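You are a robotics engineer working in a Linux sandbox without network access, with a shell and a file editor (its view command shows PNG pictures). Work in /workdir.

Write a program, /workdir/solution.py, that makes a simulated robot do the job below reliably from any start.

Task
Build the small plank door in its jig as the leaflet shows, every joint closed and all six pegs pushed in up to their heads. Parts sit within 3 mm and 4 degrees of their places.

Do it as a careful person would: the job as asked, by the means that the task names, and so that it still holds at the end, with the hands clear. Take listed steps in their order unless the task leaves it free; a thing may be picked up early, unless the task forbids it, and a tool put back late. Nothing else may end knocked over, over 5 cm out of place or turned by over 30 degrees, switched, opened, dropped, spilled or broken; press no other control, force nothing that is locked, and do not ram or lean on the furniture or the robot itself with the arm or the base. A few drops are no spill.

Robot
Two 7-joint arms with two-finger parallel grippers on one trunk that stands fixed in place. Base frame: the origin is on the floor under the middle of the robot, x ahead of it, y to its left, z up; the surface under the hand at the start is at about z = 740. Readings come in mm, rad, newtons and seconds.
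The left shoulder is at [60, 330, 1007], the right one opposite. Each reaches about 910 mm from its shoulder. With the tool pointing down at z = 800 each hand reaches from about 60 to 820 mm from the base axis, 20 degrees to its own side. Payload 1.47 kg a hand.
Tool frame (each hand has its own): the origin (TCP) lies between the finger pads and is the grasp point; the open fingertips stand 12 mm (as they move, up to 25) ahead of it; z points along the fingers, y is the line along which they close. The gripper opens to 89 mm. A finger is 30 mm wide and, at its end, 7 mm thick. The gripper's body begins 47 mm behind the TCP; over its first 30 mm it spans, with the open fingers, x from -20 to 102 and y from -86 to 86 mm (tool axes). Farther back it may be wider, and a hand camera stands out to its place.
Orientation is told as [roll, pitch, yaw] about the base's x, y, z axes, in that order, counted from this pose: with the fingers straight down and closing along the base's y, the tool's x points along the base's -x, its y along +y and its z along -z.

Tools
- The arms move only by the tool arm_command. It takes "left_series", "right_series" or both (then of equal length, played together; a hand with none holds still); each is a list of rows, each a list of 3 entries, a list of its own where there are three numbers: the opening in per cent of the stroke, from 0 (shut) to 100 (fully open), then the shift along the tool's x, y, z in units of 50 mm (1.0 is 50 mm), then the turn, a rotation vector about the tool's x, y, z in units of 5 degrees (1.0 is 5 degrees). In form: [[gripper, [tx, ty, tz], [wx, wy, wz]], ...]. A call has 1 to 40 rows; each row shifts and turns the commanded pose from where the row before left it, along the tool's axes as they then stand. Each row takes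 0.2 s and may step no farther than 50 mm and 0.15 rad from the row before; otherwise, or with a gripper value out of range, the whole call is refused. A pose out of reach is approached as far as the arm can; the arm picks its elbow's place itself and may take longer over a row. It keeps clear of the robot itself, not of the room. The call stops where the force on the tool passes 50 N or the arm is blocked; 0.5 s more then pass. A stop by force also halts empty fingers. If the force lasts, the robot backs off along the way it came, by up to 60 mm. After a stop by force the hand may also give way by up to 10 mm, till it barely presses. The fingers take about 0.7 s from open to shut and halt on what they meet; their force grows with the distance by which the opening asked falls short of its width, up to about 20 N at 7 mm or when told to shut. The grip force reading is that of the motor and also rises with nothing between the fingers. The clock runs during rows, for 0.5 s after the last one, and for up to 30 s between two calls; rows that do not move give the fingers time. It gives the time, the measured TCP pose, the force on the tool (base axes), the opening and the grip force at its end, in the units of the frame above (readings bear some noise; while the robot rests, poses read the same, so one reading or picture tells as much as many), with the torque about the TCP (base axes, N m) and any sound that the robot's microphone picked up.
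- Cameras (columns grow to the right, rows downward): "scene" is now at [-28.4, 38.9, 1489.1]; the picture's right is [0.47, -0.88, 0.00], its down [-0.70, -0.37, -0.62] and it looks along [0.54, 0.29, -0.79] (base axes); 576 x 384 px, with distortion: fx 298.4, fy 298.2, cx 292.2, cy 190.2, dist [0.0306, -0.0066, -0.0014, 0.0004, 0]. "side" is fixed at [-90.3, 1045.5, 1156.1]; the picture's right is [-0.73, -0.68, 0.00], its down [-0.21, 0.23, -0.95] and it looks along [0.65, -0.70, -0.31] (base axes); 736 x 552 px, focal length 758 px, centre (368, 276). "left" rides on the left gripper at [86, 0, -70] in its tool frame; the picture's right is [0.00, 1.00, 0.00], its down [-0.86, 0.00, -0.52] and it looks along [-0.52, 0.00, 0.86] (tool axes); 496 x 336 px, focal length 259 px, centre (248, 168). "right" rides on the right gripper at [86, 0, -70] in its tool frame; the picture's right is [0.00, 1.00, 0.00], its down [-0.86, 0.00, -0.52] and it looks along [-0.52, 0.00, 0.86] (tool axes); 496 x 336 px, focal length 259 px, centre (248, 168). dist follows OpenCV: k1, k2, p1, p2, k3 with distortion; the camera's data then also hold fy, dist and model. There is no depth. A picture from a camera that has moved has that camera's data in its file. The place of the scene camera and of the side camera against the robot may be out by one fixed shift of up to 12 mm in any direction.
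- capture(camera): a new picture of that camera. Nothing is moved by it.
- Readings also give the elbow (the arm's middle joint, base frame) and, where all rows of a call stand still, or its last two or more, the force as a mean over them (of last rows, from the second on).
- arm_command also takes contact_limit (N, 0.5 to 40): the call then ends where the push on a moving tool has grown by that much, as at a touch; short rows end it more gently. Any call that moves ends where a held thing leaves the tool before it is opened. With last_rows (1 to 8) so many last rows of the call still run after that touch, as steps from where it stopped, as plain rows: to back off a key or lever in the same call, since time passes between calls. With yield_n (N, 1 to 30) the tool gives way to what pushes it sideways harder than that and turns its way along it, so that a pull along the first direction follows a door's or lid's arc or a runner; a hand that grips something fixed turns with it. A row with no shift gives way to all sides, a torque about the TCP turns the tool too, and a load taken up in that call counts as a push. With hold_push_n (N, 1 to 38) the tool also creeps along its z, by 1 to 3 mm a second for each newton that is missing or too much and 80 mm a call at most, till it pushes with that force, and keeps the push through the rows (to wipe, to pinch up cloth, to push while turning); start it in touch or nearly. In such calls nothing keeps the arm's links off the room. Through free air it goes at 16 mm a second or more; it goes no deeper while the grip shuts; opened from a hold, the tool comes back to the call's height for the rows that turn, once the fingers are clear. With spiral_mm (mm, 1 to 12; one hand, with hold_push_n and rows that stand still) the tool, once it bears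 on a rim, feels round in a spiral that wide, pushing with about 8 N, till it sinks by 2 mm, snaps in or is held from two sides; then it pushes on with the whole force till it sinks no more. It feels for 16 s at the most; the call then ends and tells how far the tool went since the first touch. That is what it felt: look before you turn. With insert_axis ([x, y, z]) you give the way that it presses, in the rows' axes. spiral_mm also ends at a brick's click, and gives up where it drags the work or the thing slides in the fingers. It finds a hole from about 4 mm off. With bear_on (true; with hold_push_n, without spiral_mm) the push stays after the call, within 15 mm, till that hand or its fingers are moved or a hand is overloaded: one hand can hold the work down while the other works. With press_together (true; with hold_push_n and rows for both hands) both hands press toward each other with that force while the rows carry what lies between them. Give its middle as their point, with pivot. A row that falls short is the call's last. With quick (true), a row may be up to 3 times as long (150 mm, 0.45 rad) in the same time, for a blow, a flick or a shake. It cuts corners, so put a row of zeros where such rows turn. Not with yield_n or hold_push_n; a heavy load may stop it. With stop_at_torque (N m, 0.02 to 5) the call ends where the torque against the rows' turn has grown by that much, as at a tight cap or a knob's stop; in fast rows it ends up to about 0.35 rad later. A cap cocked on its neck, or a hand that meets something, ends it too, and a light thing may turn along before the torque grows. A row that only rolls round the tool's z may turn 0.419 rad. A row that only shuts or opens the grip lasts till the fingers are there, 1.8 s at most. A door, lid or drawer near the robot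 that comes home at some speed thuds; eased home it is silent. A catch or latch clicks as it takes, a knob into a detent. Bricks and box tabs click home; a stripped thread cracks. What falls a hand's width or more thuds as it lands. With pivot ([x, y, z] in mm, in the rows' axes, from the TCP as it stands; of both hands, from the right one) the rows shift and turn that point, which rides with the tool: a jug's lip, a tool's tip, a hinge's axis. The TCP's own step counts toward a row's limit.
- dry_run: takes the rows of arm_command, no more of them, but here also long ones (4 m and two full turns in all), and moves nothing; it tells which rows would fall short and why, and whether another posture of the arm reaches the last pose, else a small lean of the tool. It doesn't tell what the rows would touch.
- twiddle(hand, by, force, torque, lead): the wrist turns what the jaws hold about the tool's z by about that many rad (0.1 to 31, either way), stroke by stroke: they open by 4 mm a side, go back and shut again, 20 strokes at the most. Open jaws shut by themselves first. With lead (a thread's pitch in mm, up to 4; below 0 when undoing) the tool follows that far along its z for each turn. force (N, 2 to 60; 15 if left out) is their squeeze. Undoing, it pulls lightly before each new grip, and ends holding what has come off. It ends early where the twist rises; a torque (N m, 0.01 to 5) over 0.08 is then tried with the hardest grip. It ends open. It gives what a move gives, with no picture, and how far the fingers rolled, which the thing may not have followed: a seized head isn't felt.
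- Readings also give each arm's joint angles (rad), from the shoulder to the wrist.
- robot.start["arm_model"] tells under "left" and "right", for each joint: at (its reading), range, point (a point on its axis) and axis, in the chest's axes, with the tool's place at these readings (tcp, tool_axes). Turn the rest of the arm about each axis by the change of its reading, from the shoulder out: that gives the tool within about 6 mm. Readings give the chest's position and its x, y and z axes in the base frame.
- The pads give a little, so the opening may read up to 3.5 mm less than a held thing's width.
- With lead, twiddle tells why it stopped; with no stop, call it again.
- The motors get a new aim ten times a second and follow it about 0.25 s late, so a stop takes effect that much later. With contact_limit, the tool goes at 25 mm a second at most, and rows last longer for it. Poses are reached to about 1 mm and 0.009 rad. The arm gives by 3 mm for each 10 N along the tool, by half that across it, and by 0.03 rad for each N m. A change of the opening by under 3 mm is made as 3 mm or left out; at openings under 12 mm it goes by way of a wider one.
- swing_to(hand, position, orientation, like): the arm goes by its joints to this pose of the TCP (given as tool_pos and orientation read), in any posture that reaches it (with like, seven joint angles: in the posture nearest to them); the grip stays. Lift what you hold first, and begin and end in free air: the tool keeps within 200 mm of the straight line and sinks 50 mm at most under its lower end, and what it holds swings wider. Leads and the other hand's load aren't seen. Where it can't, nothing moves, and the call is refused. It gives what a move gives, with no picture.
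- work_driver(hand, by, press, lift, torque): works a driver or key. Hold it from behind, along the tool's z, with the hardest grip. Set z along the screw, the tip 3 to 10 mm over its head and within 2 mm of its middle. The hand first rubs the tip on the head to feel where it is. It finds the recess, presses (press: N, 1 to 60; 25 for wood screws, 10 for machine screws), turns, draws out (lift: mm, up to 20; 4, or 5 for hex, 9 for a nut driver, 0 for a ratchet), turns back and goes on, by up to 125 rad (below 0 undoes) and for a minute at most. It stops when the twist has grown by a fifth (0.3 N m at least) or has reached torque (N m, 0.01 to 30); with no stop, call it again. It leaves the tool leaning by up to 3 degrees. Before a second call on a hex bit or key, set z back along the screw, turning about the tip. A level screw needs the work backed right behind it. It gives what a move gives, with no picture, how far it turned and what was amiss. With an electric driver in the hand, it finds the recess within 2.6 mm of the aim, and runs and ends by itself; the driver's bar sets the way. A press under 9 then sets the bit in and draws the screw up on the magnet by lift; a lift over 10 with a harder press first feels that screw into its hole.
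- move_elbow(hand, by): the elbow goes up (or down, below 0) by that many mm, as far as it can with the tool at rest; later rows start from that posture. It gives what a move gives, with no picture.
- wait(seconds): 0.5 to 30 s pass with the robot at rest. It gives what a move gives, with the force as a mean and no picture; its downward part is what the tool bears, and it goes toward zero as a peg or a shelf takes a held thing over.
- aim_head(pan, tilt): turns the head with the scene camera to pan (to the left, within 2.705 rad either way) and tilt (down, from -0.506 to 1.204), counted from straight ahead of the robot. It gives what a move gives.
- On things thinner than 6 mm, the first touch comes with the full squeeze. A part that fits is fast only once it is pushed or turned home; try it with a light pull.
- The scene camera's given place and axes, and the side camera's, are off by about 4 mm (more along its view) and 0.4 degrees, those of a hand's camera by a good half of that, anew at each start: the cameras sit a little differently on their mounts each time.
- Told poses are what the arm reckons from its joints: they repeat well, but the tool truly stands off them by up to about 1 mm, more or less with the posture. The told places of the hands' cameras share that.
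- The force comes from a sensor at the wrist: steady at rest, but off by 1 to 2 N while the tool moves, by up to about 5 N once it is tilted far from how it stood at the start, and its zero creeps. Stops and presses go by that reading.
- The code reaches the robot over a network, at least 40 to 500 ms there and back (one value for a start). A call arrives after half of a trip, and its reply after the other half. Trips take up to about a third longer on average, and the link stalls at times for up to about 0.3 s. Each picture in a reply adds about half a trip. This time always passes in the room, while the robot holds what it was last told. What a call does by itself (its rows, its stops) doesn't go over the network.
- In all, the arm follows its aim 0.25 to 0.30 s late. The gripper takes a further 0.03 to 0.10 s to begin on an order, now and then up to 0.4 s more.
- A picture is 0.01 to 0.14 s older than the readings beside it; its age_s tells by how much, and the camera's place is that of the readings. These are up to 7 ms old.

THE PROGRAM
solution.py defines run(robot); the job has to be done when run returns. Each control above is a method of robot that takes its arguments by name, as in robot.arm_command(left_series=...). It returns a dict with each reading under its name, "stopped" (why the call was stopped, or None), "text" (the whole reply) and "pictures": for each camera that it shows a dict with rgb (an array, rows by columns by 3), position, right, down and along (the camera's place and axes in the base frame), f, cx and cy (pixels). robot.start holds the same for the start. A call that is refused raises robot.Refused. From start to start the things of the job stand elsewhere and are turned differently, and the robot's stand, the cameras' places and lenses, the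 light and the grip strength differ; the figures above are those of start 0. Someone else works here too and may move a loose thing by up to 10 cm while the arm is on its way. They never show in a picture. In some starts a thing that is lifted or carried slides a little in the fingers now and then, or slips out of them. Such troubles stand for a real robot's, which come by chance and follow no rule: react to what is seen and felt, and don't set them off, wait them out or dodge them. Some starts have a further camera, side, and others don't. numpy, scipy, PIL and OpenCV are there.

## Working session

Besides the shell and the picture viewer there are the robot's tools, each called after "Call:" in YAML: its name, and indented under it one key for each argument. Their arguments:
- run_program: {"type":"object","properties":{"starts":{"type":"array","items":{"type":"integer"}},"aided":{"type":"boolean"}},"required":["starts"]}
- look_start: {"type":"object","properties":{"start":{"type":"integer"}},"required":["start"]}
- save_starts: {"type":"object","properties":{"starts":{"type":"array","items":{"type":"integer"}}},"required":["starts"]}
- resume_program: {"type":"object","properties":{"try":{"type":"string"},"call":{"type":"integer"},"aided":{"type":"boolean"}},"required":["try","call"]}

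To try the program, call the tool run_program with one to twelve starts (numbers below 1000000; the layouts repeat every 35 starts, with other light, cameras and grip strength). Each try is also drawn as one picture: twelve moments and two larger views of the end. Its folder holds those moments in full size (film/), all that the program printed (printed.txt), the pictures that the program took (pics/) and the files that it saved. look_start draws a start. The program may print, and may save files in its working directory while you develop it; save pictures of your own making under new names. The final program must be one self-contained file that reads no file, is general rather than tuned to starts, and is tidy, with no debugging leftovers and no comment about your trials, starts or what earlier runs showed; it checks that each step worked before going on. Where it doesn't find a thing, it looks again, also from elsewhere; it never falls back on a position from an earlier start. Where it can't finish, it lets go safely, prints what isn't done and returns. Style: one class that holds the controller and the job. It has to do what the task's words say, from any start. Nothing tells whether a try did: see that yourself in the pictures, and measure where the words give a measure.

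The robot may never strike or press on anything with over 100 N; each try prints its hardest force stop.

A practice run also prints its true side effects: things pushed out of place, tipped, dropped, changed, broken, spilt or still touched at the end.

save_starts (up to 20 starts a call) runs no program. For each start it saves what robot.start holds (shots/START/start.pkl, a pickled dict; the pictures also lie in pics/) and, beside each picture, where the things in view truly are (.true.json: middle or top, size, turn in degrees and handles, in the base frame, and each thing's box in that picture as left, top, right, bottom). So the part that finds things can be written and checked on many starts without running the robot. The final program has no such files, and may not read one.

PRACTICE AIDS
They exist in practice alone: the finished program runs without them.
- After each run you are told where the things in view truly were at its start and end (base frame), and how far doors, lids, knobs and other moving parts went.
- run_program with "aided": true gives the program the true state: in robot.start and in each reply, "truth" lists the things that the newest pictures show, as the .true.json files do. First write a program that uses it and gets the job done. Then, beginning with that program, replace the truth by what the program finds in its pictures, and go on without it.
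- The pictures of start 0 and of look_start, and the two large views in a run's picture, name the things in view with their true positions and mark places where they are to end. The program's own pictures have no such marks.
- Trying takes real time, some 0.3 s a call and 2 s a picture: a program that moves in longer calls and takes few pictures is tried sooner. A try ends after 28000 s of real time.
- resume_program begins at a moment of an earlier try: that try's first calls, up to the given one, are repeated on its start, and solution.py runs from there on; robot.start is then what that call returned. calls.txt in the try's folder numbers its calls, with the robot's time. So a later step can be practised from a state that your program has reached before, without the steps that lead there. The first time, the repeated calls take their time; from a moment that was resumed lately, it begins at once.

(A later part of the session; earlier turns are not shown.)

```bash
cd /workdir/dev; cat p4.py | sed -n 1,520p
```

```text
# ---------------------------------------------------------------- the job

TABLE = 740.0
WALL = 370.0                        # how far the hand may go past the jig
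REACH = 640.0                       # from shoulder to wrist
OVERSHOOT = 21.0                    # pushes aim this far past their goal, as the door leans back in the jig
PATIENCE = 12                       # attempts without progress before giving up
FRAME = ["stile", "stile", "middle rail", "end rail", "end rail"]
FINE = np.array((0.7, 0.7, 0.7, 0.008, 0.008, 0.008))       # the doubt about a pose that was seen well
IN_HOLE = np.array((4, 0.5, 0.3, 0.4, 0.004, 0.004))        # and about a peg in a hole
PROBES = np.array([(0, 0), (2, 0), (-2, 0), (0, 2.5), (0, -2.5), (2.5, 3), (-2.5, -3), (-2.5, 3), (2.5, -3),
                   (4.5, 0), (-4.5, 0), (0, 6), (0, -6)])


def pick_pose(part):
    """The part's pose once the fingers have squared it; a peg turns freely."""
    return upright(part.pose) if part.solid.name == "peg" else part.pose


def make_place(pose, flips, gates=(), kind=None, anchors=(), axis=-Z, slide=0, force=4, price=0):
    """Where a part can go: it enters along the axis and has to find an opening at each gate's distance."""
    return Record(pose=pose, flips=flips, gates=gates, depth=max(gates, default=0), kind=kind, anchors=anchors,
                  axis=axis, slide=slide, force=force, price=price, part=None, flip=None)


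class DoorBuilder:
    """Moves the arms, keeps track of the things on the bench and puts the door together.

    A step that doesn't work raises RuntimeError; the hand is then emptied and the step begun anew.
    """

    def __init__(self, robot):
        self.robot, self.solids, self.random = robot, make_solids(), np.random.default_rng(0)
        self.hands = [Record(name=name, arm=make_arm(robot.start, name), mount=MOUNT, opening=OPEN)
                      for name in ("left", "right")]
        self.hand, self.held, self.grip, self.errand = self.hands[1], None, None, None
        self.things, self.lost, self.steps, self.table, self.jig = [], [], [], TABLE, None
        self.read(robot.start)
        for hand in self.hands:
            hand.aim = hand.pose

    # ------------------------------------------------------------ moving

    def read(self, reply):
        for hand in self.hands:
            hand.pose = shift(reply[hand.name + "_tool_pos"])
            hand.pose[:3, :3] = Rotation.from_euler("xyz", reply[hand.name + "_orientation"]).as_matrix()
            hand.pose = hand.pose @ DOWN
            hand.angles, hand.width = np.array(reply[hand.name + "_joint angles"]), reply[hand.name + "_grip_width"]
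            FORCE(hand, reply)
        if self.held:
            self.held.pose = self.hand.pose @ self.grip
            if self.hand.width < 3:
                part, self.held, self.hand.aim = self.held, None, self.hand.pose
                self.forget(part)
                raise RuntimeError(f"the {part.solid.name} slipped out")

    def follow(self, path, **options):
        """Sends the hand along the poses; tells whether nothing stopped it."""
        hand = self.hand
        for first in range(0, len(path), 38):
            poses = [hand.aim, *path[first:first + 38]] + path[-1:] * (first + 38 >= len(path))
            reply = self.robot.arm_command(**{hand.name + "_series": make_rows(poses, hand.opening)}, **options)
            self.read(reply)
            hand.aim = poses[-1]
            miss = offset(hand.pose, hand.aim)
            LOG("   move", hand.aim[:3, 3], "miss", miss * (1, 1, 1, 57, 57, 57), "F", hand.force, hand.torque, hand.width, options or "", (reply["stopped"] or "")[:60], hand.angles)
            if reply["stopped"] or norm(miss[:3]) > 6 or norm(miss[3:]) > 0.06:
                hand.aim = hand.pose
                return False
        return True

    def in_reach(self, path):
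        """Asks the robot whether the arm can follow the poses from where it stands."""
        poses = [self.hand.aim, *path[::-(len(path) // 40 + 1)][::-1]]
        reply = self.robot.dry_run(**{self.hand.name + "_series": make_rows(poses, self.hand.opening)})
        if "short" in reply["text"]: LOG("  DRY", len(poses), reply["text"][20:], path[-1][:3, 3], self.hand.angles)
        return "short" not in reply["text"]

    def feel(self, goal, force, step=4.5):
        """Goes slowly toward the goal till it meets that force; tells whether it got there."""
        return self.follow(between(self.hand.aim, goal, step=step), contact_limit=force)

    def open_to(self, width):
        self.hand.opening = width
        self.follow([self.hand.aim] * 2)

    def load(self):
        return self.held and (self.held.solid, self.grip)

    def obstacles(self, ignored=None, spot=None, radius=260):
        """Points on everything but the held and the ignored thing; given a spot, those over and around it."""
        cloud = np.vstack([np.zeros((1, 3))] + [apply(t.pose, t.solid.cloud) for t in self.things
                                                if t is not ignored and t is not self.held])
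        if spot is not None:
            height = cloud[:, 2] - spot[2]
            cloud = cloud[(norm((cloud - spot)[:, :2], axis=1) < radius + height) & (height > -130)]
        return cloud

    def clearance(self, pose, width, cloud, load=None, most=30):
        """Room between the hand, with its load of solid and grip, and the table, the wall or the points."""
        floor, wall = (self.table, self.jig.pose[0, 3] + WALL) if self.jig else (self.table + 265, np.inf)
        room = min(-hand_extent(pose, width, -Z) - floor, wall - hand_extent(pose, width, X),
                   hand_room(pose, width, cloud, most))
        if load:
            solid, grip = load
            room = min(room, -depth_in(solid, apply(inverse(pose @ grip), cloud)).max(),
                       apply(pose @ grip, solid.cloud)[:, 2].min() - floor)
        return room

    def lifted(self, pose, rise):
        """The pose raised, and drawn toward the shoulder as far as the arm's reach demands."""
        pose = shift(Z * rise) @ pose
        inward = unit((self.hand.arm.points[0] - pose[:3, 3]) * (X + Y))
        for _ in range(int(rise) // 20):
            pose = shift(inward * 10 * (stretch(self.hand.arm, pose) > REACH - 25)) @ pose
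        return pose

    def route(self, start, goal, width, cloud, load=None, long_way=False):
        """The lowest path from start to goal that passes over everything."""
        for rise in (0, 40, 80, 130, 190, 260):
            corners = [self.lifted(pose, max(start[2, 3], goal[2, 3]) + rise - pose[2, 3]) for pose in (start, goal)]
            across = between(*corners, long_way)
            if all(self.clearance(pose, width, cloud, load) > 22 for pose in across):
                up, down = between(start, corners[0]), between(corners[1], goal)
                if all(self.clearance(pose, width, cloud, load) > 5 for pose in up[1:] + down):
                    return up + up[-1:] + across + across[-1:] + down
        return None

    def rehearse(self, angles, path, cloud):
        """For rows of joint angles: the ease with which the arm follows the path, below 0 where it can't."""
        arm, tree = self.hand.arm, cKDTree(np.r_[cloud[:1], cloud[cloud[:, 2] > self.table + 60]])
        ease, alive = np.ones(len(angles)), np.arange(len(angles))
        posts = [(0, 0), arm.points[0, :2] * (1, -1)]       # the trunk and the other shoulder
        for pose in path:
            state = arm_follow(arm, angles, pose, 3)
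            elbow, wrist = state.points[:, 3], state.points[:, 5]
            forearm = wrist + (elbow - wrist) * np.linspace(0, 0.8, 5)[:, None, None]
            ease[alive] = np.min([
                ease[alive], (2 - state.miss) / 1.5, (2.95 - state.angles[:, 3]) / 0.3,
                (np.minimum(state.angles - arm.limits[0], arm.limits[1] - state.angles).min(1) - 0.06) / 0.35,
                (np.linalg.svd(state.jacobian, compute_uv=False)[:, -1] - 0.022) / 0.12,
                (norm(forearm[:, :, None, :2] - posts, axis=3).min((0, 2)) - 175) / 40,
                (norm(elbow[:, :2], axis=1) - 225) / 40, (elbow[:, 2] - self.table - 150) / 80,
                (tree.query(forearm, distance_upper_bound=100)[0].min(0) - 68) / 25,
                (wrist[:, 2] - self.table - 98) / 25], axis=0)
            angles, alive = state.angles[ease[alive] > 0], alive[ease[alive] > 0]
            if not len(alive):
                break
        return ease

    def hub(self, pose):
        """A pose high in free air on the way to this one, where the arm can change its posture."""
        shoulder = self.hand.arm.points[0] * (X + Y)
        outward = unit(pose[:3, 3] * (X + Y) - shoulder + 60 * X)
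        height = self.table + 390 + (0.6 * self.held.solid.high.max() if self.held else 0)
        return placed(pose, shoulder + 400 * outward + 200 * pose[:3, 2] * (X + Y) + Z * height)

    def postures(self, goal, onward, width, cloud, load=None):
        """The way from the goal's hub, and the ease and joint angles there for following it and going on."""
        hub, arm = self.hub(goal), self.hand.arm
        way = self.route(hub, goal, width, cloud, load)
        if way is None:
            return None, []
        ahead = -heading(hub[:3, 3] - arm.points[0])
        seeds = [(ahead + 0.9 * swivel, 0.2 + 0.4 * abs(swivel), -swivel, 1.8, twist, 1.0, roll)
                 for swivel in np.linspace(-1.6, 1.6, 9) for twist in (-1.6, 0, 1.6) for roll in (-1.6, 1.6)]
        angles = wrap(arm_follow(arm, np.array(seeds), hub, 20).angles)
        ease = self.rehearse(angles, [hub, *way, *onward], cloud)
        order = np.argsort(0.03 * norm(angles - self.hand.angles, axis=1) - ease)
        return way, [(ease[i], angles[i]) for i in order if ease[i] > 0]

    def ways(self, goal, onward, width):
        """Paths to the goal that also suit the path onward; before it offers the later ones, the arm swings."""
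        hand, cloud, load, awkward = self.hand, self.obstacles(), self.load(), []
        for long_way in (False, True):
            if path := self.route(hand.aim, goal, max(width, hand.width), cloud, load, long_way):
                ease = self.rehearse(hand.angles[None], [*path, *onward], cloud)[0]
                if ease > (0 if load else 0.7 if onward else 0.3):
                    yield path
                elif ease > 0:
                    awkward.append((ease, path))
        way, postures = self.postures(goal, onward, width, cloud, load)
        yield from (path for ease, path in awkward if all(ease > other - 0.1 for other, _ in postures))
        yield from (way for _, angles in postures[:9:3] if self.swing(self.hub(goal), angles))

    def travel(self, goal, onward=(), width=None):
        """Goes to the goal, with empty fingers at that opening; tells whether there is a way."""
        hand = self.hand
        width = hand.width if self.held or width is None else width
        for way in self.ways(goal, onward, width):
            if self.in_reach([*way, *onward]):
                hand.opening = hand.opening if self.held else width
                if not self.follow(way):
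                    raise RuntimeError("the arm didn't get to its goal")
                return True
        return False

    def swing(self, pose, angles, splits=2):
        """Changes the arm's posture high above the bench, in smaller steps if need be."""
        hand, hub = self.hand, self.hub(self.hand.aim)
        if norm(offset(hand.aim, hub)) > 5:
            way = self.route(hand.aim, hub, hand.width, self.obstacles(), self.load())
            self.follow(way or between(hand.aim, shift(0, 0, 60) @ hand.aim))
        if hand.pose[2, 3] < hub[2, 3] - 70:
            raise RuntimeError("the arm didn't get up into free air")
        try:
            orientation = Rotation.from_matrix((pose @ DOWN)[:3, :3]).as_euler("xyz")
            self.read(self.robot.swing_to(hand=hand.name, position=list(pose[:3, 3]),
                                          orientation=list(orientation), like=list(angles)))
        except self.robot.Refused:
            LOG("   REFUSED", hand.angles, angles)
            middle = (hand.angles + angles)[None] / 2
            stop = self.hub(placed(arm_frames(hand.arm, middle)[0][0], (hub[:3, 3] + pose[:3, 3]) / 2))
            middle = arm_follow(hand.arm, middle, stop, 10).angles[0]
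            return splits > 0 and self.swing(stop, middle, splits - 1) and self.swing(pose, angles, splits - 1)
        LOG("   swing", angles, hand.angles)
        hand.aim = pose if norm(offset(hand.pose, pose)) < 3 else hand.pose
        return np.abs(hand.angles - angles).max() < 0.5 and norm(offset(hand.pose, pose) * (1, 1, 1, 300, 300, 300)) < 9

    def rise(self):
        """Lifts the hand till it is clear of everything, even if it opens."""
        hand, cloud = self.hand, self.obstacles()
        width = hand.width if self.held else OPEN
        for height in range(0, 300, 15):
            goal = shift(Z * height) @ hand.aim
            if min(self.clearance(goal, w, cloud, self.load()) for w in np.linspace(hand.width, width, 3)) > 12:
                break
        if height:
            self.feel(goal, 15)

    def park(self):
        """Takes the hand up and out to its own side."""
        side = np.sign(self.hand.arm.points[0, 1])
        if not self.travel(tool_pose([280, 520 * side, self.table + 370], Z * 0.9 * side)):
            raise RuntimeError("the arm found no way to its rest")

    def switch_to(self, hand):
        if hand is not self.hand:
            self.park()
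            self.hand = hand

    # ------------------------------------------------------------ looking

    def snap(self):
        hand = self.hand
        picture = self.robot.capture(camera=hand.name)["pictures"][hand.name]
        KEEP(self, picture)
        return make_view(picture, hand.pose, hand.mount, hand.width)

    def look(self, target, slant, height, yaw=None):
        """Views the target from the given height, slanting from straight down as near as the arm allows."""
        hand, cloud = self.hand, self.obstacles()
        sight = unit(hand.mount[:3, :3] @ (0, -0.18, 1))
        outward = unit((target - hand.arm.points[0]) * (X + Y))
        yaw = tool_angles(hand.aim)[2] if yaw is None else yaw
        choices = product(np.arange(-0.8, 1.7, 0.1), np.linspace(-3, 3, 13), (1, 1.4))
        attempts = 12
        for extra, spin, scale in sorted(choices, key=lambda c: abs(c[0]) + 0.12 * abs(c[1]) + c[2]):
            direction = unit(np.array([*slant, -1]) + extra * outward)
            pose = tool_pose((0, 0, 0), Z * (yaw + spin))
            pose = turn(lean(pose[:3, :3] @ sight, direction)) @ pose
            pose = shift(target + scale * height * direction / direction[2] - (pose @ hand.mount)[:3, 3]) @ pose
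            if attempts and 230 < stretch(hand.arm, pose) < REACH - 30 and pose[2, 2] < -0.5 and pose[0, 3] > 190 and (
                    self.clearance(pose, OPEN, cloud) > 25):
< truncated lines 266-275 >
...r j, y in enumerate(columns[::(-1) ** i]):
                slant = (0.1 * i + 0.22 * (-1) ** j, 0.25 * (-1) ** i)
                views += self.look(np.array([x, y, self.table]), slant, 410, (-0.9, -1.8, -3.1, -3.6)[i % 4])
        return views

    def circle(self, spot, height):
        """Views of a spot on the bench and of what lies around it, from all sides."""
        ring = [turn(Z * angle)[:2, 0] for angle in (np.arange(7) + self.random.random()) * 0.9]
        return [view for r in ring for view in self.look(np.r_[spot[:2] + 40 * r, self.table], -0.3 * r, height)]

    def discover(self, names, views, hints=()):
        """Adds things of these kinds as far as the views show them; gives the kinds still missing."""
        lines, missing = space_lines(views, self.table - 8, self.table + 180), []
        for name in names:
            solid = self.solids[name]
            if name == "peg":
                fit = find_peg(solid, views, self.things, self.table)
            elif name == "leaflet" and self.things:
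                behind = (lines - self.things[0].pose[:3, 3] > (60, -300, -99)).all((1, 2))
                fit = find(solid, lines[behind], views, self.things, self.table)
            else:
                fit = find(solid, lines, views, self.things, self.table)
            score, pose = max(fit, best_fit(solid, hints, views, self.things, 3 * FINE), key=lambda f: f[0])
            LOG("  find", name, "%.2f %.2f" % (fit[0], score), None if pose is None else pose[:3, 3])
            if score > (0.25 if solid.fixed else 0.5):
                self.add(name, pose @ FLIPS[3] if solid.fixed and pose[0, 0] < 0 else pose)
            else:
                missing.append(name)
        return missing

    def add(self, name, pose):
        self.things.append(Record(solid=self.solids[name], pose=pose, place=None, tries=0))

    def all_of(self, name):
        return [t for t in self.things if t.solid.name == name]

    def loose(self):
        return [t for t in self.things if not t.solid.fixed and not t.place]

    def survey(self):
        """Finds the fixtures and the parts, and fits the camera's seat to them."""
        hand, views, fixtures = self.hand, [], ["jig", "stand", "peg block", "peg block"]
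        for x, y in ((0, 0), (-70, -90)):
            views += self.sweep(x + np.arange(370, 900, 160), y + np.arange(-60, 800, 210))
            for names in (fixtures, [*fixtures, "full rack", "leaflet", *FRAME]):
                self.things = []
                missing = self.discover(names, views)
                hand.mount = calibrate(hand.mount, views, [t for t in self.things if t.solid.wooden])
            LOG("missing", missing, "mount", offset(MOUNT, hand.mount) * (1, 1, 1, 1e3, 1e3, 1e3))
            if set(missing) <= set(FRAME):
                break
        if set(missing) & {"jig", "peg block", "full rack"}:
            raise RuntimeError("not found: " + ", ".join(missing))
        SAVE(self, "things.pkl")
        self.unpack()
        self.lost = [Record(name=name, pose=self.jig.pose, searches=1) for name in missing]

    def unpack(self):
        """Takes the jig as the base of the door, and notes the boards in their rack and the pegs in their blocks."""
        self.jig = self.all_of("jig")[0]
        self.jig.pose = shift(self.jig.pose[:3, 3]) @ turn(Z * heading(self.jig.pose[:, 0]))
        self.table, self.steps = self.jig.pose[2, 3], self.leaflet()
        for rack in self.all_of("full rack"):
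            rack.solid = self.solids["rack"]
            for slot in BOARD_SLOTS:
                self.add("board", rack.pose @ shift(slot))
        for holder, slot in product(self.all_of("peg block"), PEG_SLOTS):
            self.add("peg", holder.pose @ shift(slot))

    def track(self, thing, views, spread, doubts=FLIPS[:1], least=20, scatter=1):
        """Brings the thing's pose up to date; tells whether it is there, if the views show enough of that place."""
        others = [t for t in self.things if t is not thing]
        seen = sum(len(visible_edges(view, thing, others)) for view in views)
        if seen < least:
            LOG("  track", thing.solid.name, "unseen", seen)
            return True
        full = seen / (seen + 10)
        fits = [best_fit(thing.solid, [thing.pose @ d], views, others, spread, (6, 4, 2.5, 1.5)) for d in doubts]
        if max(f[0] for f in fits) < 0.6 * full:
            starts = [nudge(thing.pose, step) for step in self.random.normal(size=(24, 6)) * spread * scatter]
            score, pose = best_fit(thing.solid, starts, views, others, spread * scatter, (12, 8, 4, 2.5, 1.5), thing.pose)
            fits.append((score - 0.07, pose))
        score, pose = max(fits, key=lambda f: f[0])
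        enough = full * (0.5 if len(views) > 1 else 0.35 if thing is self.held else 0.45)
        LOG("  track" if score > enough else "  FAILTRACK", thing.solid.name, seen, np.array([f[0] for f in fits]), pose[:3, 3], offset(thing.pose, pose) * (1, 1, 1, 57, 57, 57))
        if score > enough:
            thing.pose = pose
        return score > enough

    def confirm(self, part):
        """Makes sure that the part under the hand is still there."""
        if not self.track(part, [self.snap()], FINE * (0.5 if part.solid.name == "peg" else 1)):
            raise RuntimeError(f"the {part.solid.name} isn't where it was")

    def forget(self, thing):
        self.things = [t for t in self.things if t is not thing]
        self.lost.append(Record(name=thing.solid.name, pose=thing.pose, searches=0))

    def check_groove(self, part, views):
        if part.solid.name == "end rail" and groove_contrast(part, views, self.things) < 0:
            LOG("  groove flipped")
            part.pose = part.pose @ FLIPS[1]
            self.track(part, views, 3 * FINE)

    def examine(self, part):
        """Looks closely at a loose part from both of its sides, and at its neighbours."""
        size, spot, length = part.solid.high.max(), part.pose[:3, 3], part.pose[:3, np.argmax(part.solid.high)]
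        side = unit(np.cross(Z, length) + 0.05 * part.pose[:3, 1])[:2] * (0.85 if "rail" in part.solid.name else 0.5)
        ahead = 0.45 * length[:2] * (part.solid.name == "peg")
        views = [view for s in SIDES for view in self.look(spot, ahead + s * side, 130 + 0.7 * size)]
        for thing in self.loose():
            if norm(apply(thing.pose, thing.solid.cloud) - spot, axis=1).min() < 20 + 1.2 * size:
                stored = depth_among(self.all_of("peg block"), thing.pose[None, :3, 3]) > 0
                spread = IN_HOLE if stored else spread_of(thing.solid)
                if not self.track(thing, views, spread, thing.solid.doubts, 20 if thing is part else 180):
                    self.forget(thing)
        if not any(t is part for t in self.things):
            raise RuntimeError(f"the {part.solid.name} isn't where it was")
        self.check_groove(part, views)

    def search(self, places):
        """Looks for what is lost, near where it was and all over the bench; again if the places wait for it."""
        waiting = {place.kind for place in places} - {t.solid.name for t in self.loose()}
        for entry in list(self.lost):
            hints = [entry.pose] + [self.goal(p) @ flip for p in places if p.kind == entry.name for flip in p.flips]
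            for _ in range(2 if entry.name in waiting | {"stile"} else 2 - entry.searches):
                x, y = self.jig.pose[:2, 3] + self.random.uniform(-30, 30, 2)
                if entry.searches % 2:
                    views = self.sweep(x + np.arange(-200, 200, 130), y + np.arange(-340, 600, 180))
                else:
                    views = self.circle(entry.pose[:3, 3], 280 + 0.5 * self.solids[entry.name].high.max())
                entry.searches += 1
                if not self.discover([entry.name], views, hints):
                    self.lost = [other for other in self.lost if other is not entry]
                    break

    # ------------------------------------------------------------ planning

    def leaflet(self):
        """The places in the door, step by step."""
        def place(kind, origin, flips, gates, anchors=(), axis=-Z, force=12, **more):
            return make_place(self.jig.pose @ shift(origin), [FLIPS[f] for f in flips], gates, kind, anchors,
                              self.jig.pose[:3, :3] @ axis, force=force, **more)

        lower = place("stile", (0, 0, 50), (0, 3), (24,))
        rails = [place("end rail" if y else "middle rail", (0, y, 130), flips, (39,), [(lower, (0, y, 20))])
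                 for y, flips in zip(JOINTS, ((0, 2), (0, 1, 2, 3), (1, 3)))]
        boards = [[place("board", (0, 85 * s, z), (0, 1, 2, 3), (262 - z, 223 - z),
                         [(rails[1], (0, 20 * s, 60)), (rails[1 + s], (0, -15 * s, 60))], slide=min(195 - z, 80))
                   for s in SIDES] for z in (96, 162)]
        upper = place("stile", (0, 0, 210), (1, 2), (39,), [(rail, (0, 0, 99)) for rail in rails])
        pegs = [place("peg", (-3, y, z + up), (0,), (30,), [(stile, (-11, y, up))], X, force, price=price)
                for stile, z, up, force, price in ((lower, 50, -3, 12, 0), (upper, 210, 3, 6, 5)) for y in JOINTS]
        return [[lower], rails, *boards, [upper], pegs]

    def goal(self, place):
        """The place's pose, corrected by where the parts that make it up really stand."""
        anchors = [(other, point) for other, point in place.anchors if other.part]
        if not anchors:
            return place.pose
        wanted = np.array([apply(other.pose, point) for other, point in anchors])
        errors = np.array([apply(other.part.pose @ other.flip, point) for other, point in anchors]) - wanted
        arms = wanted - wanted.mean(0)
        twist = np.cross(arms, errors)[:, 2].sum() / (np.square(arms).sum() + 1)
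        return shift(errors.mean(0)) @ place.pose @ turn(Z * twist)

    def misfit(self, part, place):
        """How far the part's corners stand beside the place and short of it, and which way round it is."""
        corners, goal, fits = block(*zip(part.solid.low, part.solid.high)), self.goal(place), []
        for flip in place.flips:
            errors = apply(goal @ flip, corners) - apply(pick_pose(part), corners)
            fits.append((norm(np.cross(errors, place.axis), axis=1).max(), (errors @ place.axis).max(), flip))
        return min(fits, key=lambda fit: fit[0])

    def options(self, part, places):
        """Every hold on the part that is in reach both where it lies and at one of the places, best first."""
        arm, pose, families, rows = self.hand.arm, pick_pose(part), [], [np.empty((0, 3))]
        ends = [(place, flip, self.goal(place) @ flip) for place in places for flip in place.flips]
        for grip in part.solid.grips:
            holds = np.tile(grip.tool, (len(grip.origins), 1, 1))
            holds[:, :3, 3] = grip.origins
            picks = pose @ holds
            if not len(picks) or picks[0, 2, 2] > -0.2:
                continue
            heights = picks[:, 2, 3] - picks[0, 2, 3] - hand_extent(picks[0], grip.width, -Z) - self.table
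            usable, takes = (heights > 1.5) & (stretch(arm, picks) < REACH), {}
            for place, flip, goal in ends:
                homes = goal @ holds
                if homes[0, 2, 2] > 0.05 or homes[0, :3, 2] @ place.axis < -0.05:
                    continue
                cameras, length = homes @ MOUNT, np.abs(place.axis @ goal[:3, :3]) @ part.solid.high
                sights = unit(goal[:3, 3] + place.axis * length - cameras[:, :3, 3])
                blindness = np.maximum(0.85 - sights @ cameras[0, :3, 2], 0) + abs(np.arccos(sights @ place.axis) - 0.5)
                costs = (grip.faults + picks[0, 2, 2] + homes[0, 2, 2] + place.price + 2 * blindness * bool(place.anchors)
                         + self.random.uniform(0, max(part.tries - 1, 0)))
                entries = shift(-place.axis * (place.depth + 6)) @ homes
                index = np.flatnonzero(usable & (np.maximum(stretch(arm, homes), stretch(arm, entries)) < REACH))
                rows.append(np.c_[costs[index], np.full(len(index), len(families)), index])
                families.append(Record(place=place, flip=flip, goal=goal, holds=holds, takes=takes, width=grip.width, tries=0))
        rows = np.vstack(rows)
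        for cost, f, i in rows[rows[:, 0].argsort()]:
            family = families[int(f)]
            hold = family.holds[int(i)]
            take = family.takes.setdefault(i, Record(pose=pose @ hold, hold=hold, width=family.width, room=None))
            if family.tries < 1 and take.room != 0:
                yield Record(part=part, take=take, place=family.place, flip=family.flip, home=family.goal @ hold,
                             cost=cost, family=family, short=None, ease=None)

    def check_take(self, take, solid, cloud):
        """Finds the opening for this hold, and the room that the hand has on its way down to it."""
        take.room = 0
        if hand_room(take.hold, take.width + 5, solid.cloud, 3) > 2:
            own = apply(take.pose @ inverse(take.hold), solid.cloud)
            for gap in (7, 3.5):
                room = self.clearance(take.pose, take.width + 2 * gap, cloud, most=gap)
                if room > max(take.room + 0.5, 0.8) and all(
                        hand_room(shift(0, 0, up) @ take.pose, take.width + 2 * gap, points, 1) > 0.8
                        for up in (12, 28, 50) for points in (own, cloud)):
                    take.room, take.opening = room, take.width + 2 * gap
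                if take.room > 3:
                    break

    def check_home(self, plan, cloud):
        """Finds how far short of the place the hand has to let go; gives the room it has till there."""
        place = plan.place

        def room(level):
            return self.clearance(shift(-level * place.axis) @ plan.home, plan.take.opening, cloud, most=5)

        levels = np.arange(0, place.slide + 1, 4)
        plan.short = levels[bisect_left(levels[:-1], 4, key=room)]
        if room(plan.short) < (4 if place.slide else 1):
            return 0
        return min(room(level) for level in np.arange(plan.short, place.depth + 30, 25))

    def approach(self, home, place):
        """Where the hand stops on its way to a place."""
        entry = shift(-place.axis * (place.depth + 6)) @ home
        return self.lifted(entry, 24) if place.axis[2] < -0.5 else shift(-24 * place.axis) @ entry

    def check_path(self, plan):
        """Finds the whole path of a plan; gives the ease with which the arm can follow it."""
        take, place, cloud, best = plan.take, plan.place, self.obstacles(plan.part), 0
        plan.above, plan.steps = shift(0, 0, 60) @ take.pose, self.way_out(plan.part)
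        plan.out = [shift(step) @ take.pose for step in plan.steps]
        before, load = self.approach(plan.home, place), (plan.part.solid, inverse(take.hold))
```

```bash
cd /workdir/dev; sed -n 262,278p p4.py; echo ......; sed -n 520,760p p4.py
```

```text
            pose = turn(lean(pose[:3, :3] @ sight, direction)) @ pose
            pose = shift(target + scale * height * direction / direction[2] - (pose @ hand.mount)[:3, 3]) @ pose
            if attempts and 230 < stretch(hand.arm, pose) < REACH - 30 and pose[2, 2] < -0.5 and pose[0, 3] > 190 and (
                    self.clearance(pose, OPEN, cloud) > 25):
                attempts -= 1
                if self.travel(pose, width=OPEN):
                    return [self.snap()]
        return []

    def sweep(self, rows, columns):
        """Views of a grid of spots on the bench, each from another side than its neighbours."""
        views = []
        for i, x in enumerate(rows):
            for j, y in enumerate(columns[::(-1) ** i]):
                slant = (0.1 * i + 0.22 * (-1) ** j, 0.25 * (-1) ** i)
                views += self.look(np.array([x, y, self.table]), slant, 410, (-0.9, -1.8, -3.1, -3.6)[i % 4])
        return views
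......
        before, load = self.approach(plan.home, place), (plan.part.solid, inverse(take.hold))
        for long_way in (False, True):
            if best < 0.5 and (carry := self.route(plan.out[1], before, take.width, cloud, load, long_way)):
                path = [*between(plan.above, take.pose), *between(take.pose, plan.out[0]), *between(*plan.out), *carry,
                        *between(before, shift(-place.axis * plan.short) @ plan.home)]
                for ease, _ in self.postures(plan.above, path, take.opening, cloud)[1][:1]:
                    if ease * (1 - 0.3 * long_way) > best:
                        best, plan.path = ease * (1 - 0.3 * long_way), path
        return best

    def plan(self, part, places, most_effort=40):
        """The best way for the active hand to take the part to one of the places, if there is any."""
        options = self.options(part, places if self.way_out(part) else [])
        near_part = self.obstacles(part, part.pose[:3, 3], 200 + part.solid.high.max())
        near_place = {id(place): self.obstacles(part, place.pose[:3, 3], 300) for place in places}
        queue, effort = [(plan.cost, id(plan), plan) for plan in islice(options, 1)], 0
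        while queue:
            plan = heappop(queue)[2]
            if plan.ease:
                return plan
            if effort > most_effort:
                continue
            if plan.short is None:
                for fresh in islice(options, 1):
                    heappush(queue, (fresh.cost, id(fresh), fresh))
                if plan.take.room is None:
                    self.check_take(plan.take, part.solid, near_part)
                room = plan.take.room and self.check_home(plan, near_place[id(plan.place)])
                extra = room >= 1 and 3 / min(room, 4) + 3 / min(plan.take.room, 4) - 1.49 + plan.short / 30
                effort += 0.002
            elif plan.family.tries < 1:
                plan.ease = self.check_path(plan)
                plan.family.tries += 1 if plan.ease else 0.5
                extra = plan.ease and 0.01 + 2 * (1 - plan.ease) ** 3
                effort += 1
            else:
                continue
            if extra:
                plan.cost += extra
                heappush(queue, (plan.cost - 0.3 - 0.3 * bool(plan.ease), id(plan), plan))
        return None

    def way_out(self, part):
        """Shifts, one after another, that take the part clear of its neighbours; none if something lies on it."""
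        others = [t for t in self.things if t is not part]
        skin = apply(part.pose, part.solid.inner)
        length = part.pose[:3, np.argmax(part.solid.high)]
        for first in (0 * Z, -38 * length, 38 * length):
            if first[2] > -5 and all((depth_among(others, skin + first + Z * up) > 0).mean() < 0.015
                                     for up in (0, 8, 20, 40, 60)):
                return [first, first + Z * next(up for up in range(75, 999, 25)
                                                if depth_among(others, skin + first + Z * up).max() < -12)]
        return None

    def blockers(self, place):
        """The loose parts that lie in the way to a place."""
        way = np.vstack([apply(shift(-place.axis * level) @ place.pose, self.solids[place.kind].cloud)
                         for level in np.arange(0, place.depth + 40, 15)])
        return [t for t in self.loose() if depth_among([t], way).max() > -3]

    def spots(self, part, flips):
        """Free places where the part can be put down, to be taken anew; the cheapest leave it ready for the door."""
        solid, others, spots = part.solid, [t for t in self.things if t is not part], []

        def resting(base, spin):
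            return base @ shift(-Z * apply(spin, solid.cloud)[:, 2].min()) @ spin

        if solid.name == "board":
            for rack, (x, y, _), on_end in product(self.all_of("rack"), BOARD_SLOTS, (0, 1)):
                pose = resting(rack.pose @ shift(x, y, 8), turn(X * np.pi / 2 * on_end))
                if all(norm((t.pose - pose)[:3, 3] * (1, 0.2, 0.2 + (t is part))) > 20 for t in self.loose()):
                    spots.append(make_place(pose, FLIPS, (16,), price=x / 40 + 8 * on_end - 16))
        if solid.name == "stile":
            for base, yaw, roll in product(self.all_of("stand") + self.all_of("peg block"), (0, -0.7, 0.7), (-0.3, 0.3)):
                pose = resting(base.pose @ shift(Z * base.solid.high[2]) @ turn(Z * yaw), turn(Y * roll))
                if base.solid.name == "stand" or not yaw:
                    spots.append(make_place(pose, flips, price=10))
        flat = turn(Y * np.pi / 2 * (solid.name not in ("stile", "peg")))
        for price, base in self.clearings(part, flat)[:30:3]:
            spots.append(make_place(resting(base, flat), flips, price=price))
            if solid.name == "stile":
                spots.append(make_place(resting(base, turn(Y * 0.6)), FLIPS, price=price + 18))
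        return [s for s in spots if overlap(Record(solid=solid, pose=s.pose), others) < 0.01]

    def clearings(self, part, spin):
        """Prices and frames on the bench where the part, turned so in that frame, has room; the handiest first."""
        solid, cloud, found = part.solid, self.obstacles(part)[::4] * (X + Y) + Z * self.table, []
        for x, y, yaw in product(range(-190, 170, 50), range(-160, 560, 50), np.radians(np.arange(-90, 91, 30))):
            base = shift(apply(self.jig.pose, (x, y, 0))) @ turn(Z * yaw)
            room = -depth_in(solid, apply(inverse(base @ spin), cloud)).max()
            if room > 20 and apply(base @ spin, solid.cloud)[:, 0].min() > self.jig.pose[0, 3] - 235:
                out = (base[:3, 3] - self.hands[0].arm.points[0]) * (X + Y)
                askew = (1 - abs(unit(out) @ (base @ spin)[:3, np.argmax(solid.high)])) * ("rail" in solid.name)
                far = norm(base[:3, 3] - self.hand.arm.points[0]) > 740
                found.append((abs(norm(out) - 500) / 100 + 40 / min(room, 60) + askew + 3 * far, base))
        return sorted(found, key=lambda f: f[0])

    def leads_on(self, part, pose, places):
        """Whether the left hand could take the part from that pose to one of the places; true if none are given."""
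        before, part.pose, self.hand = (part.pose, self.hand), pose, self.hands[0]
        possible = not places or self.plan(part, places, 12)
        part.pose, self.hand = before
        return bool(possible)

    def detour(self, part, places):
        """The best plan for the active hand to put the part down where it can go on to one of the places."""
        spots = self.spots(part, places[0].flips if places and part.solid.name == "stile" else FLIPS)
        for _ in range(8):
            plan = self.plan(part, spots, 20)
            if not plan or part.solid.name == "stile" or self.leads_on(part, plan.place.pose @ plan.flip, places):
                return plan
            plan.place.flips = [f for f in plan.place.flips if f is not plan.flip and part.solid.name == "end rail"]
        return None

    def slides(self, part):
        """Ways to slide the part to a clearing, first lengthwise and then across, as its poses at their corners."""
        spin, length = placed(part.pose, np.zeros(3)), unit(part.pose[:3, np.argmax(part.solid.high)] * (X + Y))
        cloud = self.obstacles(part)
        tree, rim = cKDTree(cloud[cloud[:, 2] < part.pose[2, 3] + 20, :2]), part.solid.edges[::3, :3]

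        def room(pose):
            return np.minimum(tree.query(apply(pose, rim)[:, :2])[0] / 9, 1).mean()

        ends = [(price + abs(heading(base[:, 0])), base @ shift(Z * (part.pose[2, 3] - self.table)) @ spin)
                for price, base in self.clearings(part, spin)]
        ways = [(price + (abs(run) + norm((end - part.pose)[:3, 3] - run * length)) / 80, run, end)
                for price, end in ends for run in range(-240, 241, 60) if norm((end - part.pose)[:3, 3]) > 25]
        used = set()
        for _, run, end in sorted(ways, key=lambda way: way[0])[:600]:
            corners = [part.pose, shift(run * length) @ part.pose, end]
            if id(end) not in used and all(room(nudge(a, offset(a, b) * share)) > room(part.pose) - 0.01
                                           for a, b in zip(corners, corners[1:]) for share in np.linspace(0.1, 1, 10)):
                used.add(id(end))
                yield corners

    def plan_drag(self, part, places):
        """The opening and the corners of the hand's path for sliding a part with the fingertips on its top."""
        length, cloud = part.pose[:3, np.argmax(part.solid.high)], self.obstacles(part)
        down, skin = unit(length * length[2] - Z), apply(part.pose, part.solid.skin[:, :3])
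        top, width = skin[skin @ down < (skin @ down).min() + 1].mean(0), np.clip(part.solid.high.max() - 45, 0, 50)
        tools = [touching(frame(np.cross(y, down), y, down, top) @ turn(Y * tilt), width, down, top)
                 for tilt in (0, 0.3, -0.3, 0.6, -0.6, 0.85, -0.85) for y in (length, -length)]
        for corners in islice(self.slides(part), 12):
            if self.leads_on(part, corners[-1], places):
                for tool in tools:
                    stops = [shift(0, 0, 50) @ tool] + [pose @ inverse(part.pose) @ tool for pose in corners]
                    path = [pose for a, b in zip(stops, [*stops[1:], shift(0, 0, 50) @ stops[-1]]) for pose in between(a, b)]
                    if all(stretch(self.hand.arm, p) < REACH - 10 and self.clearance(p, width, cloud) > 6 for p in path) and (
                            self.postures(stops[0], path, width, cloud)[1]):
                        return Record(width=width, stops=stops, path=path, end=corners[-1])
        return None

    # ------------------------------------------------------------ handling

    def take(self, plan):
        """Picks the part up as planned."""
        hand, part, take = self.hand, plan.part, plan.take
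        part.tries += 1
        if not (self.travel(plan.above, plan.path, max(take.opening, 70))
                or self.travel(plan.above, plan.path[:6], take.opening)):
            raise RuntimeError("there is no way to the " + part.solid.name)
        self.confirm(part)
        self.open_to(take.opening)
        if not self.feel(pick_pose(part) @ take.hold, 8):
            raise RuntimeError("the fingers met something beside the " + part.solid.name)
        self.confirm(part)
        miss = offset(pick_pose(part) @ take.hold, hand.pose)
        self.open_to(0)
        if not -5 < hand.width - take.width < 4:
            self.open_to(take.opening)
            raise RuntimeError(f"the fingers didn't get the {part.solid.name}")
        self.held, self.errand, self.grip = part, plan, inverse(nudge(take.hold, miss * (1, 0, 1, 0, 1, 0)))
        if not all(self.feel(goal, 25) for goal in [shift(step) @ hand.aim for step in plan.steps if step.any()]):
            raise RuntimeError(f"the {part.solid.name} didn't come free")

    def check_grip(self):
        """Looks how the held part sits in the fingers; gives the view."""
        view, across, peg = self.snap(), np.abs(self.grip[1, :3]) > 0.7, self.held.solid.name == "peg"
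        spread = np.r_[np.where(across, 0.5, 1 if peg else 2), np.where(across, 0.06 if peg else 0.03, 0.008)]
        doubts = [turn(across * angle) for angle in (0, -0.1, 0.1)[:1 + 2 * peg]]
        edge_on = self.hand.width < 10
        if not edge_on and not self.track(self.held, [view], spread, doubts, 12, 3.5):
            raise RuntimeError(f"the {self.held.solid.name} isn't in the fingers as it should be")
        self.grip = inverse(self.hand.pose) @ self.held.pose
        return view

    def deliver(self, plan):
        """Takes the held part to its place, feels it in and lets go."""
        hand, part, place, aside = self.hand, plan.part, plan.place, np.zeros(3)
        sideways = np.array([np.cross(self.jig.pose[:3, 1], place.axis), self.jig.pose[:3, 1]])

        def at(level):
            return shift(aside - place.axis * level) @ self.goal(place) @ plan.flip @ inverse(self.grip)

        def level_now():
            return (self.goal(place)[:3, 3] - part.pose[:3, 3]) @ place.axis

        self.check_grip()
        if not self.travel(self.approach(at(0), place), between(at(place.depth + 6), at(plan.short))):
            raise RuntimeError(f"there is no way to the place of the {part.solid.name}")
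        self.check_grip()
        self.feel(at(place.depth + 6), 5)
        for gate, end in zip(place.gates, [*np.add(place.gates[1:], 6), plan.short + 4]):
            for probe in aside + PROBES @ sideways:
                if level_now() < gate + 3:
                    self.feel(shift(place.axis * (level_now() - gate - 6)) @ hand.aim, 25)
                view, aside = self.check_grip(), probe
                for other, _ in place.anchors:
                    self.track(other.part, [view], FINE, least=60)
                self.follow(between(hand.aim, at(gate + 4)))
                entered = self.feel(at(gate - 7), 5, 1) or level_now() < gate - 4
                if entered and part.solid.name == "stile":
                    self.check_grip()
                    entered = self.misfit(part, place)[1] < gate - 3
                LOG("  probe", gate, probe, entered, "level %.1f" % level_now())
                if entered and (self.feel(at(end), place.force, 2.5) or level_now() < end + 5):
                    break
            else:
                raise RuntimeError(f"the {part.solid.name} doesn't enter its place")
        self.feel(at(plan.short or -OVERSHOOT), place.force, 1)
        LOG("  home level %.1f short %d" % (level_now(), plan.short))
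        if level_now() < -2 and place.axis[2] > -0.5:
            self.follow(between(hand.aim, at(-1.5), step=1))
        self.let_go(plan.take.opening, -place.axis * (place.depth - plan.short + 35))
        part.pose = self.goal(place) @ plan.flip

    def let_go(self, opening, retreat):
        """Opens the fingers and draws them off the part."""
        hand, self.held = self.hand, None
        self.open_to(opening)
        if abs(unit(retreat) @ hand.aim[:3, 1]) > 0.3:
            retreat = -60 * hand.aim[:3, 2]
        self.feel(shift(retreat) @ hand.aim, 15)
        self.rise()

    def put_back(self):
        """Lays the held part down where it was taken or, with no way there, where the hand is."""
        plan, part = self.errand, self.held
        if plan.place.axis[2] > -0.5:
            self.feel(shift(-40 * plan.place.axis) @ self.hand.aim, 25)
        self.rise()
```

```bash
cd /workdir/dev; sed -n 760,940p p4.py; cat dbg.py r2.py
```

```text
        self.rise()
        any(self.travel(shift(Z * up) @ plan.out[1]) for up in (0, 60))
        height = -hand_extent(self.hand.aim, plan.take.opening, -Z) - self.table
        self.feel(shift(Z * (2 - height)) @ self.hand.aim, 4, 2.5)
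        self.let_go(plan.take.opening, 50 * Z)
        for other, _ in plan.place.anchors if part.tries > 1 else ():
            self.secure(other.part, other)

    def recover(self):
        """After a setback: gets the hand empty and clear."""
        for _ in range(3):
            with suppress(RuntimeError, self.robot.Refused):
                return self.put_back() if self.held else self.rise()
        if self.held:
            self.let_go(self.errand.take.opening, 50 * Z)

    def inspect(self, part, place):
        """Looks at a part in the door and at those that it joins."""
        slant, height = (0.6, 0.8 if place.kind == "end rail" else 0.4), 170 + 0.4 * part.solid.high.max()
        views = [view for s in SIDES for view in self.look(part.pose[:3, 3], np.multiply(slant, (1, s)), height)]
        for other, _ in place.anchors:
            self.track(other.part, views, 2 * FINE, least=60)
        outward, peg = -place.axis @ part.pose[:3, :3], place.kind == "peg"
        doubts = [shift(outward * level) @ roll for level in np.arange(0, place.depth, 5)
                  for roll in (ROLLS if peg else ROLLS[:1])]
        part.pose = self.goal(place) @ self.misfit(part, place)[2]
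        if not self.track(part, views, 1.5 * IN_HOLE if peg else 3 * FINE, doubts):
            self.forget(part)
            raise RuntimeError(f"the {part.solid.name} isn't in its place")
        self.check_groove(part, views)
        LOG("  inspect", part.solid.name, offset(self.goal(place), part.pose @ self.misfit(part, place)[2]) * (1, 1, 1, 57, 57, 57), np.array(self.misfit(part, place)[:2]))

    def press(self, part, place):
        """Pushes a part home with the tips of the shut fingers; gives how far short they stopped."""
        hand, goal = self.hand, self.goal(place)
        _, gap, flip = self.misfit(part, place)
        raised = np.clip((part.pose @ flip)[2, 1] * 50, -0.7, 0.7) * part.solid.high[1] * (place.kind == "stile")
        spot = apply(goal, Y * raised) - place.axis * (np.abs(place.axis @ goal[:3, :3]) @ part.solid.high)
        cloud = self.obstacles(part, spot)
        poses = [self.jig.pose @ tool_pose((0, 0, 0), np.radians(a))
                 for a in product((0, -15, 15), (0, -20, -35, -50), (-90, 90, 0, 180))]
        for pose in sorted(poses, key=lambda p: round(-p[:3, 2] @ place.axis + abs(p[:3, 1] @ place.axis), 2)):
            pose = touching(pose, 0, place.axis, spot)
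            near, far = (shift(-place.axis * (gap + d)) @ pose for d in (6, 35))
            if stretch(hand.arm, pose) < REACH and self.clearance(pose, 0, cloud) > 2 and (
                    self.travel(far, between(far, pose), 0)):
                self.feel(near, 8)
                self.feel(shift(place.axis * OVERSHOOT) @ pose, place.force * (1 + gap / (gap + 3)), 1)
                short = (pose[:3, 3] - hand.pose[:3, 3]) @ place.axis
                LOG("  pressed", short)
                self.follow(between(hand.aim, near, step=1.5) + between(near, far, step=10))
                self.rise()
                return short
        return gap

    def secure(self, part, place):
        """Checks that the part is home, pressing it if not, and only then counts it as built in."""
        part.place = place.part = None
        felt = np.inf
        for slack in (1.5, 2.2, 2.8):
            self.inspect(part, place)
            beside, gap, flip = self.misfit(part, place)
            if beside > 7:
                break
            if gap < slack + 2 * (place.kind == "board") or abs(felt) < 1.5 and gap < 5 and place.kind != "peg":
                part.place, place.part, place.flip = place, part, flip
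                return
            felt = self.press(part, place)
        raise RuntimeError(f"the {part.solid.name} doesn't sit right")

    def carry(self, plan):
        LOG("PLAN", DESC(plan))
        self.take(plan)
        self.deliver(plan)

    def drag(self, part, plan):
        """Slides a part over the bench with two fingertips pressed on its top."""
        hand, part.tries = self.hand, part.tries + 1
        LOG("PUSH", part.solid.name, part.pose[:3, 3], [s[:3, 3] for s in plan.stops], np.degrees(tool_angles(plan.stops[0])), np.degrees(tool_angles(plan.stops[-1])))
        if not self.travel(plan.stops[0], plan.path, plan.width):
            raise RuntimeError("there is no way to the " + part.solid.name)
        self.confirm(part)
        if not self.feel(shift(0, 0, 6) @ plan.stops[1], 5) or self.feel(shift(0, 0, -7) @ plan.stops[1], 4, 1):
            raise RuntimeError("the fingers didn't land on the " + part.solid.name)
        for stop in plan.stops[2:]:
            self.follow([hand.aim] * 3 + between(hand.aim, stop, step=9), hold_push_n=4)
        part.pose = plan.end
        self.follow(between(hand.aim, shift(0, 0, 50) @ hand.aim))

    def set_aside(self, part, places=()):
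        """Moves a part to a handier spot on its way to the places, by any means; tells whether there is one."""
        left, right = self.hands
        for hand, planner in ((left, self.detour), (left, self.plan_drag), (right, self.detour), (right, self.plan_drag)):
            self.hand = hand
            plan, self.hand = planner(part, places), left
            if plan and hand is right:
                self.switch_to(right)
                if right.mount is MOUNT:
                    views = self.circle(self.all_of("rack")[0].pose[:3, 3] - 60 * X, 300)
                    right.mount = calibrate(right.mount, views, [t for t in self.things if t.solid.wooden], False)
                    LOG("right mount", offset(MOUNT, right.mount) * (1, 1, 1, 1e3, 1e3, 1e3))
                self.examine(part)
                if not (plan := planner(part, places)):
                    raise RuntimeError("the right hand can't take the " + part.solid.name)
            if plan:
                self.carry(plan) if planner == self.detour else self.drag(part, plan)
                return True
        return False

    def candidates(self, places):
        """The loose parts for these places: far rails before the door bars the way, and a stile the right way up."""
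        parts = [t for t in self.loose() if t.solid.name in [place.kind for place in places]]
        if places[0].kind == "stile":
            return sorted(parts, key=lambda t: -t.pose[2, 2] * places[0].flips[0][2, 2])[:1]
        return sorted(parts, key=lambda t: (t.tries // 3, t.pose[0, 3] * (-1 if "rail" in t.solid.name else 1)))

    def advance(self, places):
        """Fills one of the places, or makes that easier by moving a part."""
        self.search(places)
        parts, blockers = self.candidates(places), [self.blockers(place) for place in places]
        for part, place in product(parts, places):
            if place.kind == part.solid.name and max(self.misfit(part, place)[:2]) < 4 and not part.tries:
                part.tries += 1
                return self.secure(part, place)
        for part in parts:
            free = [p for p, b in zip(places, blockers) if p.kind == part.solid.name and all(t is part for t in b)]
            if free and self.way_out(part):
                self.examine(part)
                if plan := self.plan(part, free):
                    self.carry(plan)
                    return self.secure(part, plan.place)
                LOG("PLAN none", part.solid.name, part.pose[:3, 3])
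                if self.set_aside(part, free):
                    return None
        stuck = sum(blockers, []) or parts
        nearness = [(depth_among(stuck, apply(t.pose, t.solid.cloud)).max(), t) for t in self.loose()]
        for depth, part in sorted(nearness, key=lambda n: 30 * n[1].tries - n[0]):
            if depth > -60:
                self.examine(part)
                if self.set_aside(part):
                    return None
        raise RuntimeError("no part can be taken")

    def open_places(self):
        """The empty places of the first step that has any."""
        return next(filter(None, ([place for place in step if not place.part] for step in self.steps)), [])

    def proceed(self):
        """Does the next piece of work; tells whether the door is then finished and checked."""
        self.switch_to(self.hands[0])
        if not self.steps:
            self.survey()
        elif self.open_places():
            self.advance(self.open_places())
        else:
            for place in self.steps[-2] + self.steps[-1]:
                self.secure(place.part, place)
            return True
        return False

    def build(self):
        RESUME(self)
        patience, most, trouble = 2, -1, None
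        while patience:
            CHECKPOINT(self)
            try:
                if self.proceed():
                    break
            except (RuntimeError, self.robot.Refused) as error:
                LOG("SETBACK", error)
                trouble = error
                self.recover()
            built = sum(bool(place.part) for step in self.steps for place in step) if self.steps else -1
            patience, most = (PATIENCE, built) if built > most else (patience - 1, most)
        with suppress(RuntimeError, self.robot.Refused):
            self.park()
        if not patience:
            missing = [place.kind for step in self.steps for place in step if not place.part]
            print(f"Not done: {', '.join(missing) or 'the door'} ({trouble})")


import pickle, time, os, json, traceback
np.set_printoptions(suppress=True, linewidth=200, precision=2)
T0 = time.time()
CONF = json.load(open("/workdir/dev/conf.json"))
CALLS = [0]
def LOG(*a):
    with open("log.txt", "a") as f: print("%5.0f" % (time.time() - T0), *[x[:90] if isinstance(x, str) and x.startswith("the ") else x for x in a], file=f)
    if time.time() - T0 > CONF["limit"]:
        raise SystemExit("watchdog")
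NV = [0]
def KEEP(self, picture):
    h = self.hand
    with open("views.pkl", "ab") as f:
        pickle.dump(dict(png=cv2.imencode(".png", picture["rgb"])[1], f=picture["f"], cx=picture["cx"], cy=picture["cy"], tool=h.pose, mount=h.mount, width=h.width, hand=h.name,
                         things=[(t.solid.name, t.pose.copy()) for t in self.things]), f)
    LOG("   view", NV[0]); NV[0] += 1
def FORCE(hand, reply): hand.force, hand.torque = np.array(reply[hand.name + "_wrist_force"]), np.array(reply[hand.name + "_wrist_torque"])
def SAVE(self, name):
    pickle.dump([(t.solid.name, t.pose) for t in self.things], open(name, "wb"))
class PICK(pickle.Pickler):
    def persistent_id(self, o): return o.name if isinstance(o, Record) and hasattr(o, "pieces") else None
def CHECKPOINT(self):
    with open("state_%d.pkl" % CALLS[0], "wb") as f: PICK(f).dump({k: v for k, v in vars(self).items() if k not in ("robot", "solids", "views")})
    LOG("CHECKPOINT", CALLS[0], "view", NV[0])
def UNPICK(self, path):
    u = pickle.Unpickler.__new__(type("U", (pickle.Unpickler,), dict(persistent_load=lambda s, n: self.solids[n]))); u.__init__(open(path, "rb"))
    vars(self).update(u.load())
def RESUME(self):
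    if not CONF.get("resume"): return False
    run, call = CONF["resume"]
    UNPICK(self, "/workdir/runs/%s/state_%d.pkl" % (run, call)); CALLS[0] = call
    self.read(self.robot.start)
    return True
class PROXY:
    def __init__(self, robot):
        self.r, self.Refused, self.start = robot, robot.Refused, dict(robot.start)
        if "arm_model" not in self.start: self.start["arm_model"] = pickle.load(open("/workdir/shots/3/start.pkl", "rb"))["arm_model"]
    def __getattr__(self, name):
        def call(**k):
            CALLS[0] += 1
            if CALLS[0] > 2500 or time.time() - T0 > CONF["limit"]: raise SystemExit("watchdog")
            r = getattr(self.r, name)(**k)
            odd = [l for l in r["text"].splitlines() if not l.startswith(("left_", "right_", "time", "chest", "head pan", "left joints allow", "right joints allow"))]
            if odd and name != "capture" and CONF.get("text"): LOG("   text", " | ".join(odd)[:300])
            if r.get("sound"): LOG("  SOUND", r["sound"])
            return r
        return call
def DESC(p): return '%s at %s -> %s cost %.1f ease %.2f w %g/%g pick %s home %s short %d grip %s n%d'%(p.part.solid.name,p.part.pose[:3,3].round(),p.place.pose[:3,3].round(),p.cost,p.ease,p.take.width,p.take.opening,np.degrees(tool_angles(p.take.pose)).round(),np.degrees(tool_angles(p.home)).round(),p.short,(p.home[:3,3]-p.place.pose[:3,3]).round(),len(p.path))




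def run(robot):
    try:
        DoorBuilder(PROXY(robot)).build()
        LOG("cpu", time.process_time(), "calls", CALLS[0])
    except BaseException:
        open("log.txt", "a").write(traceback.format_exc())
```

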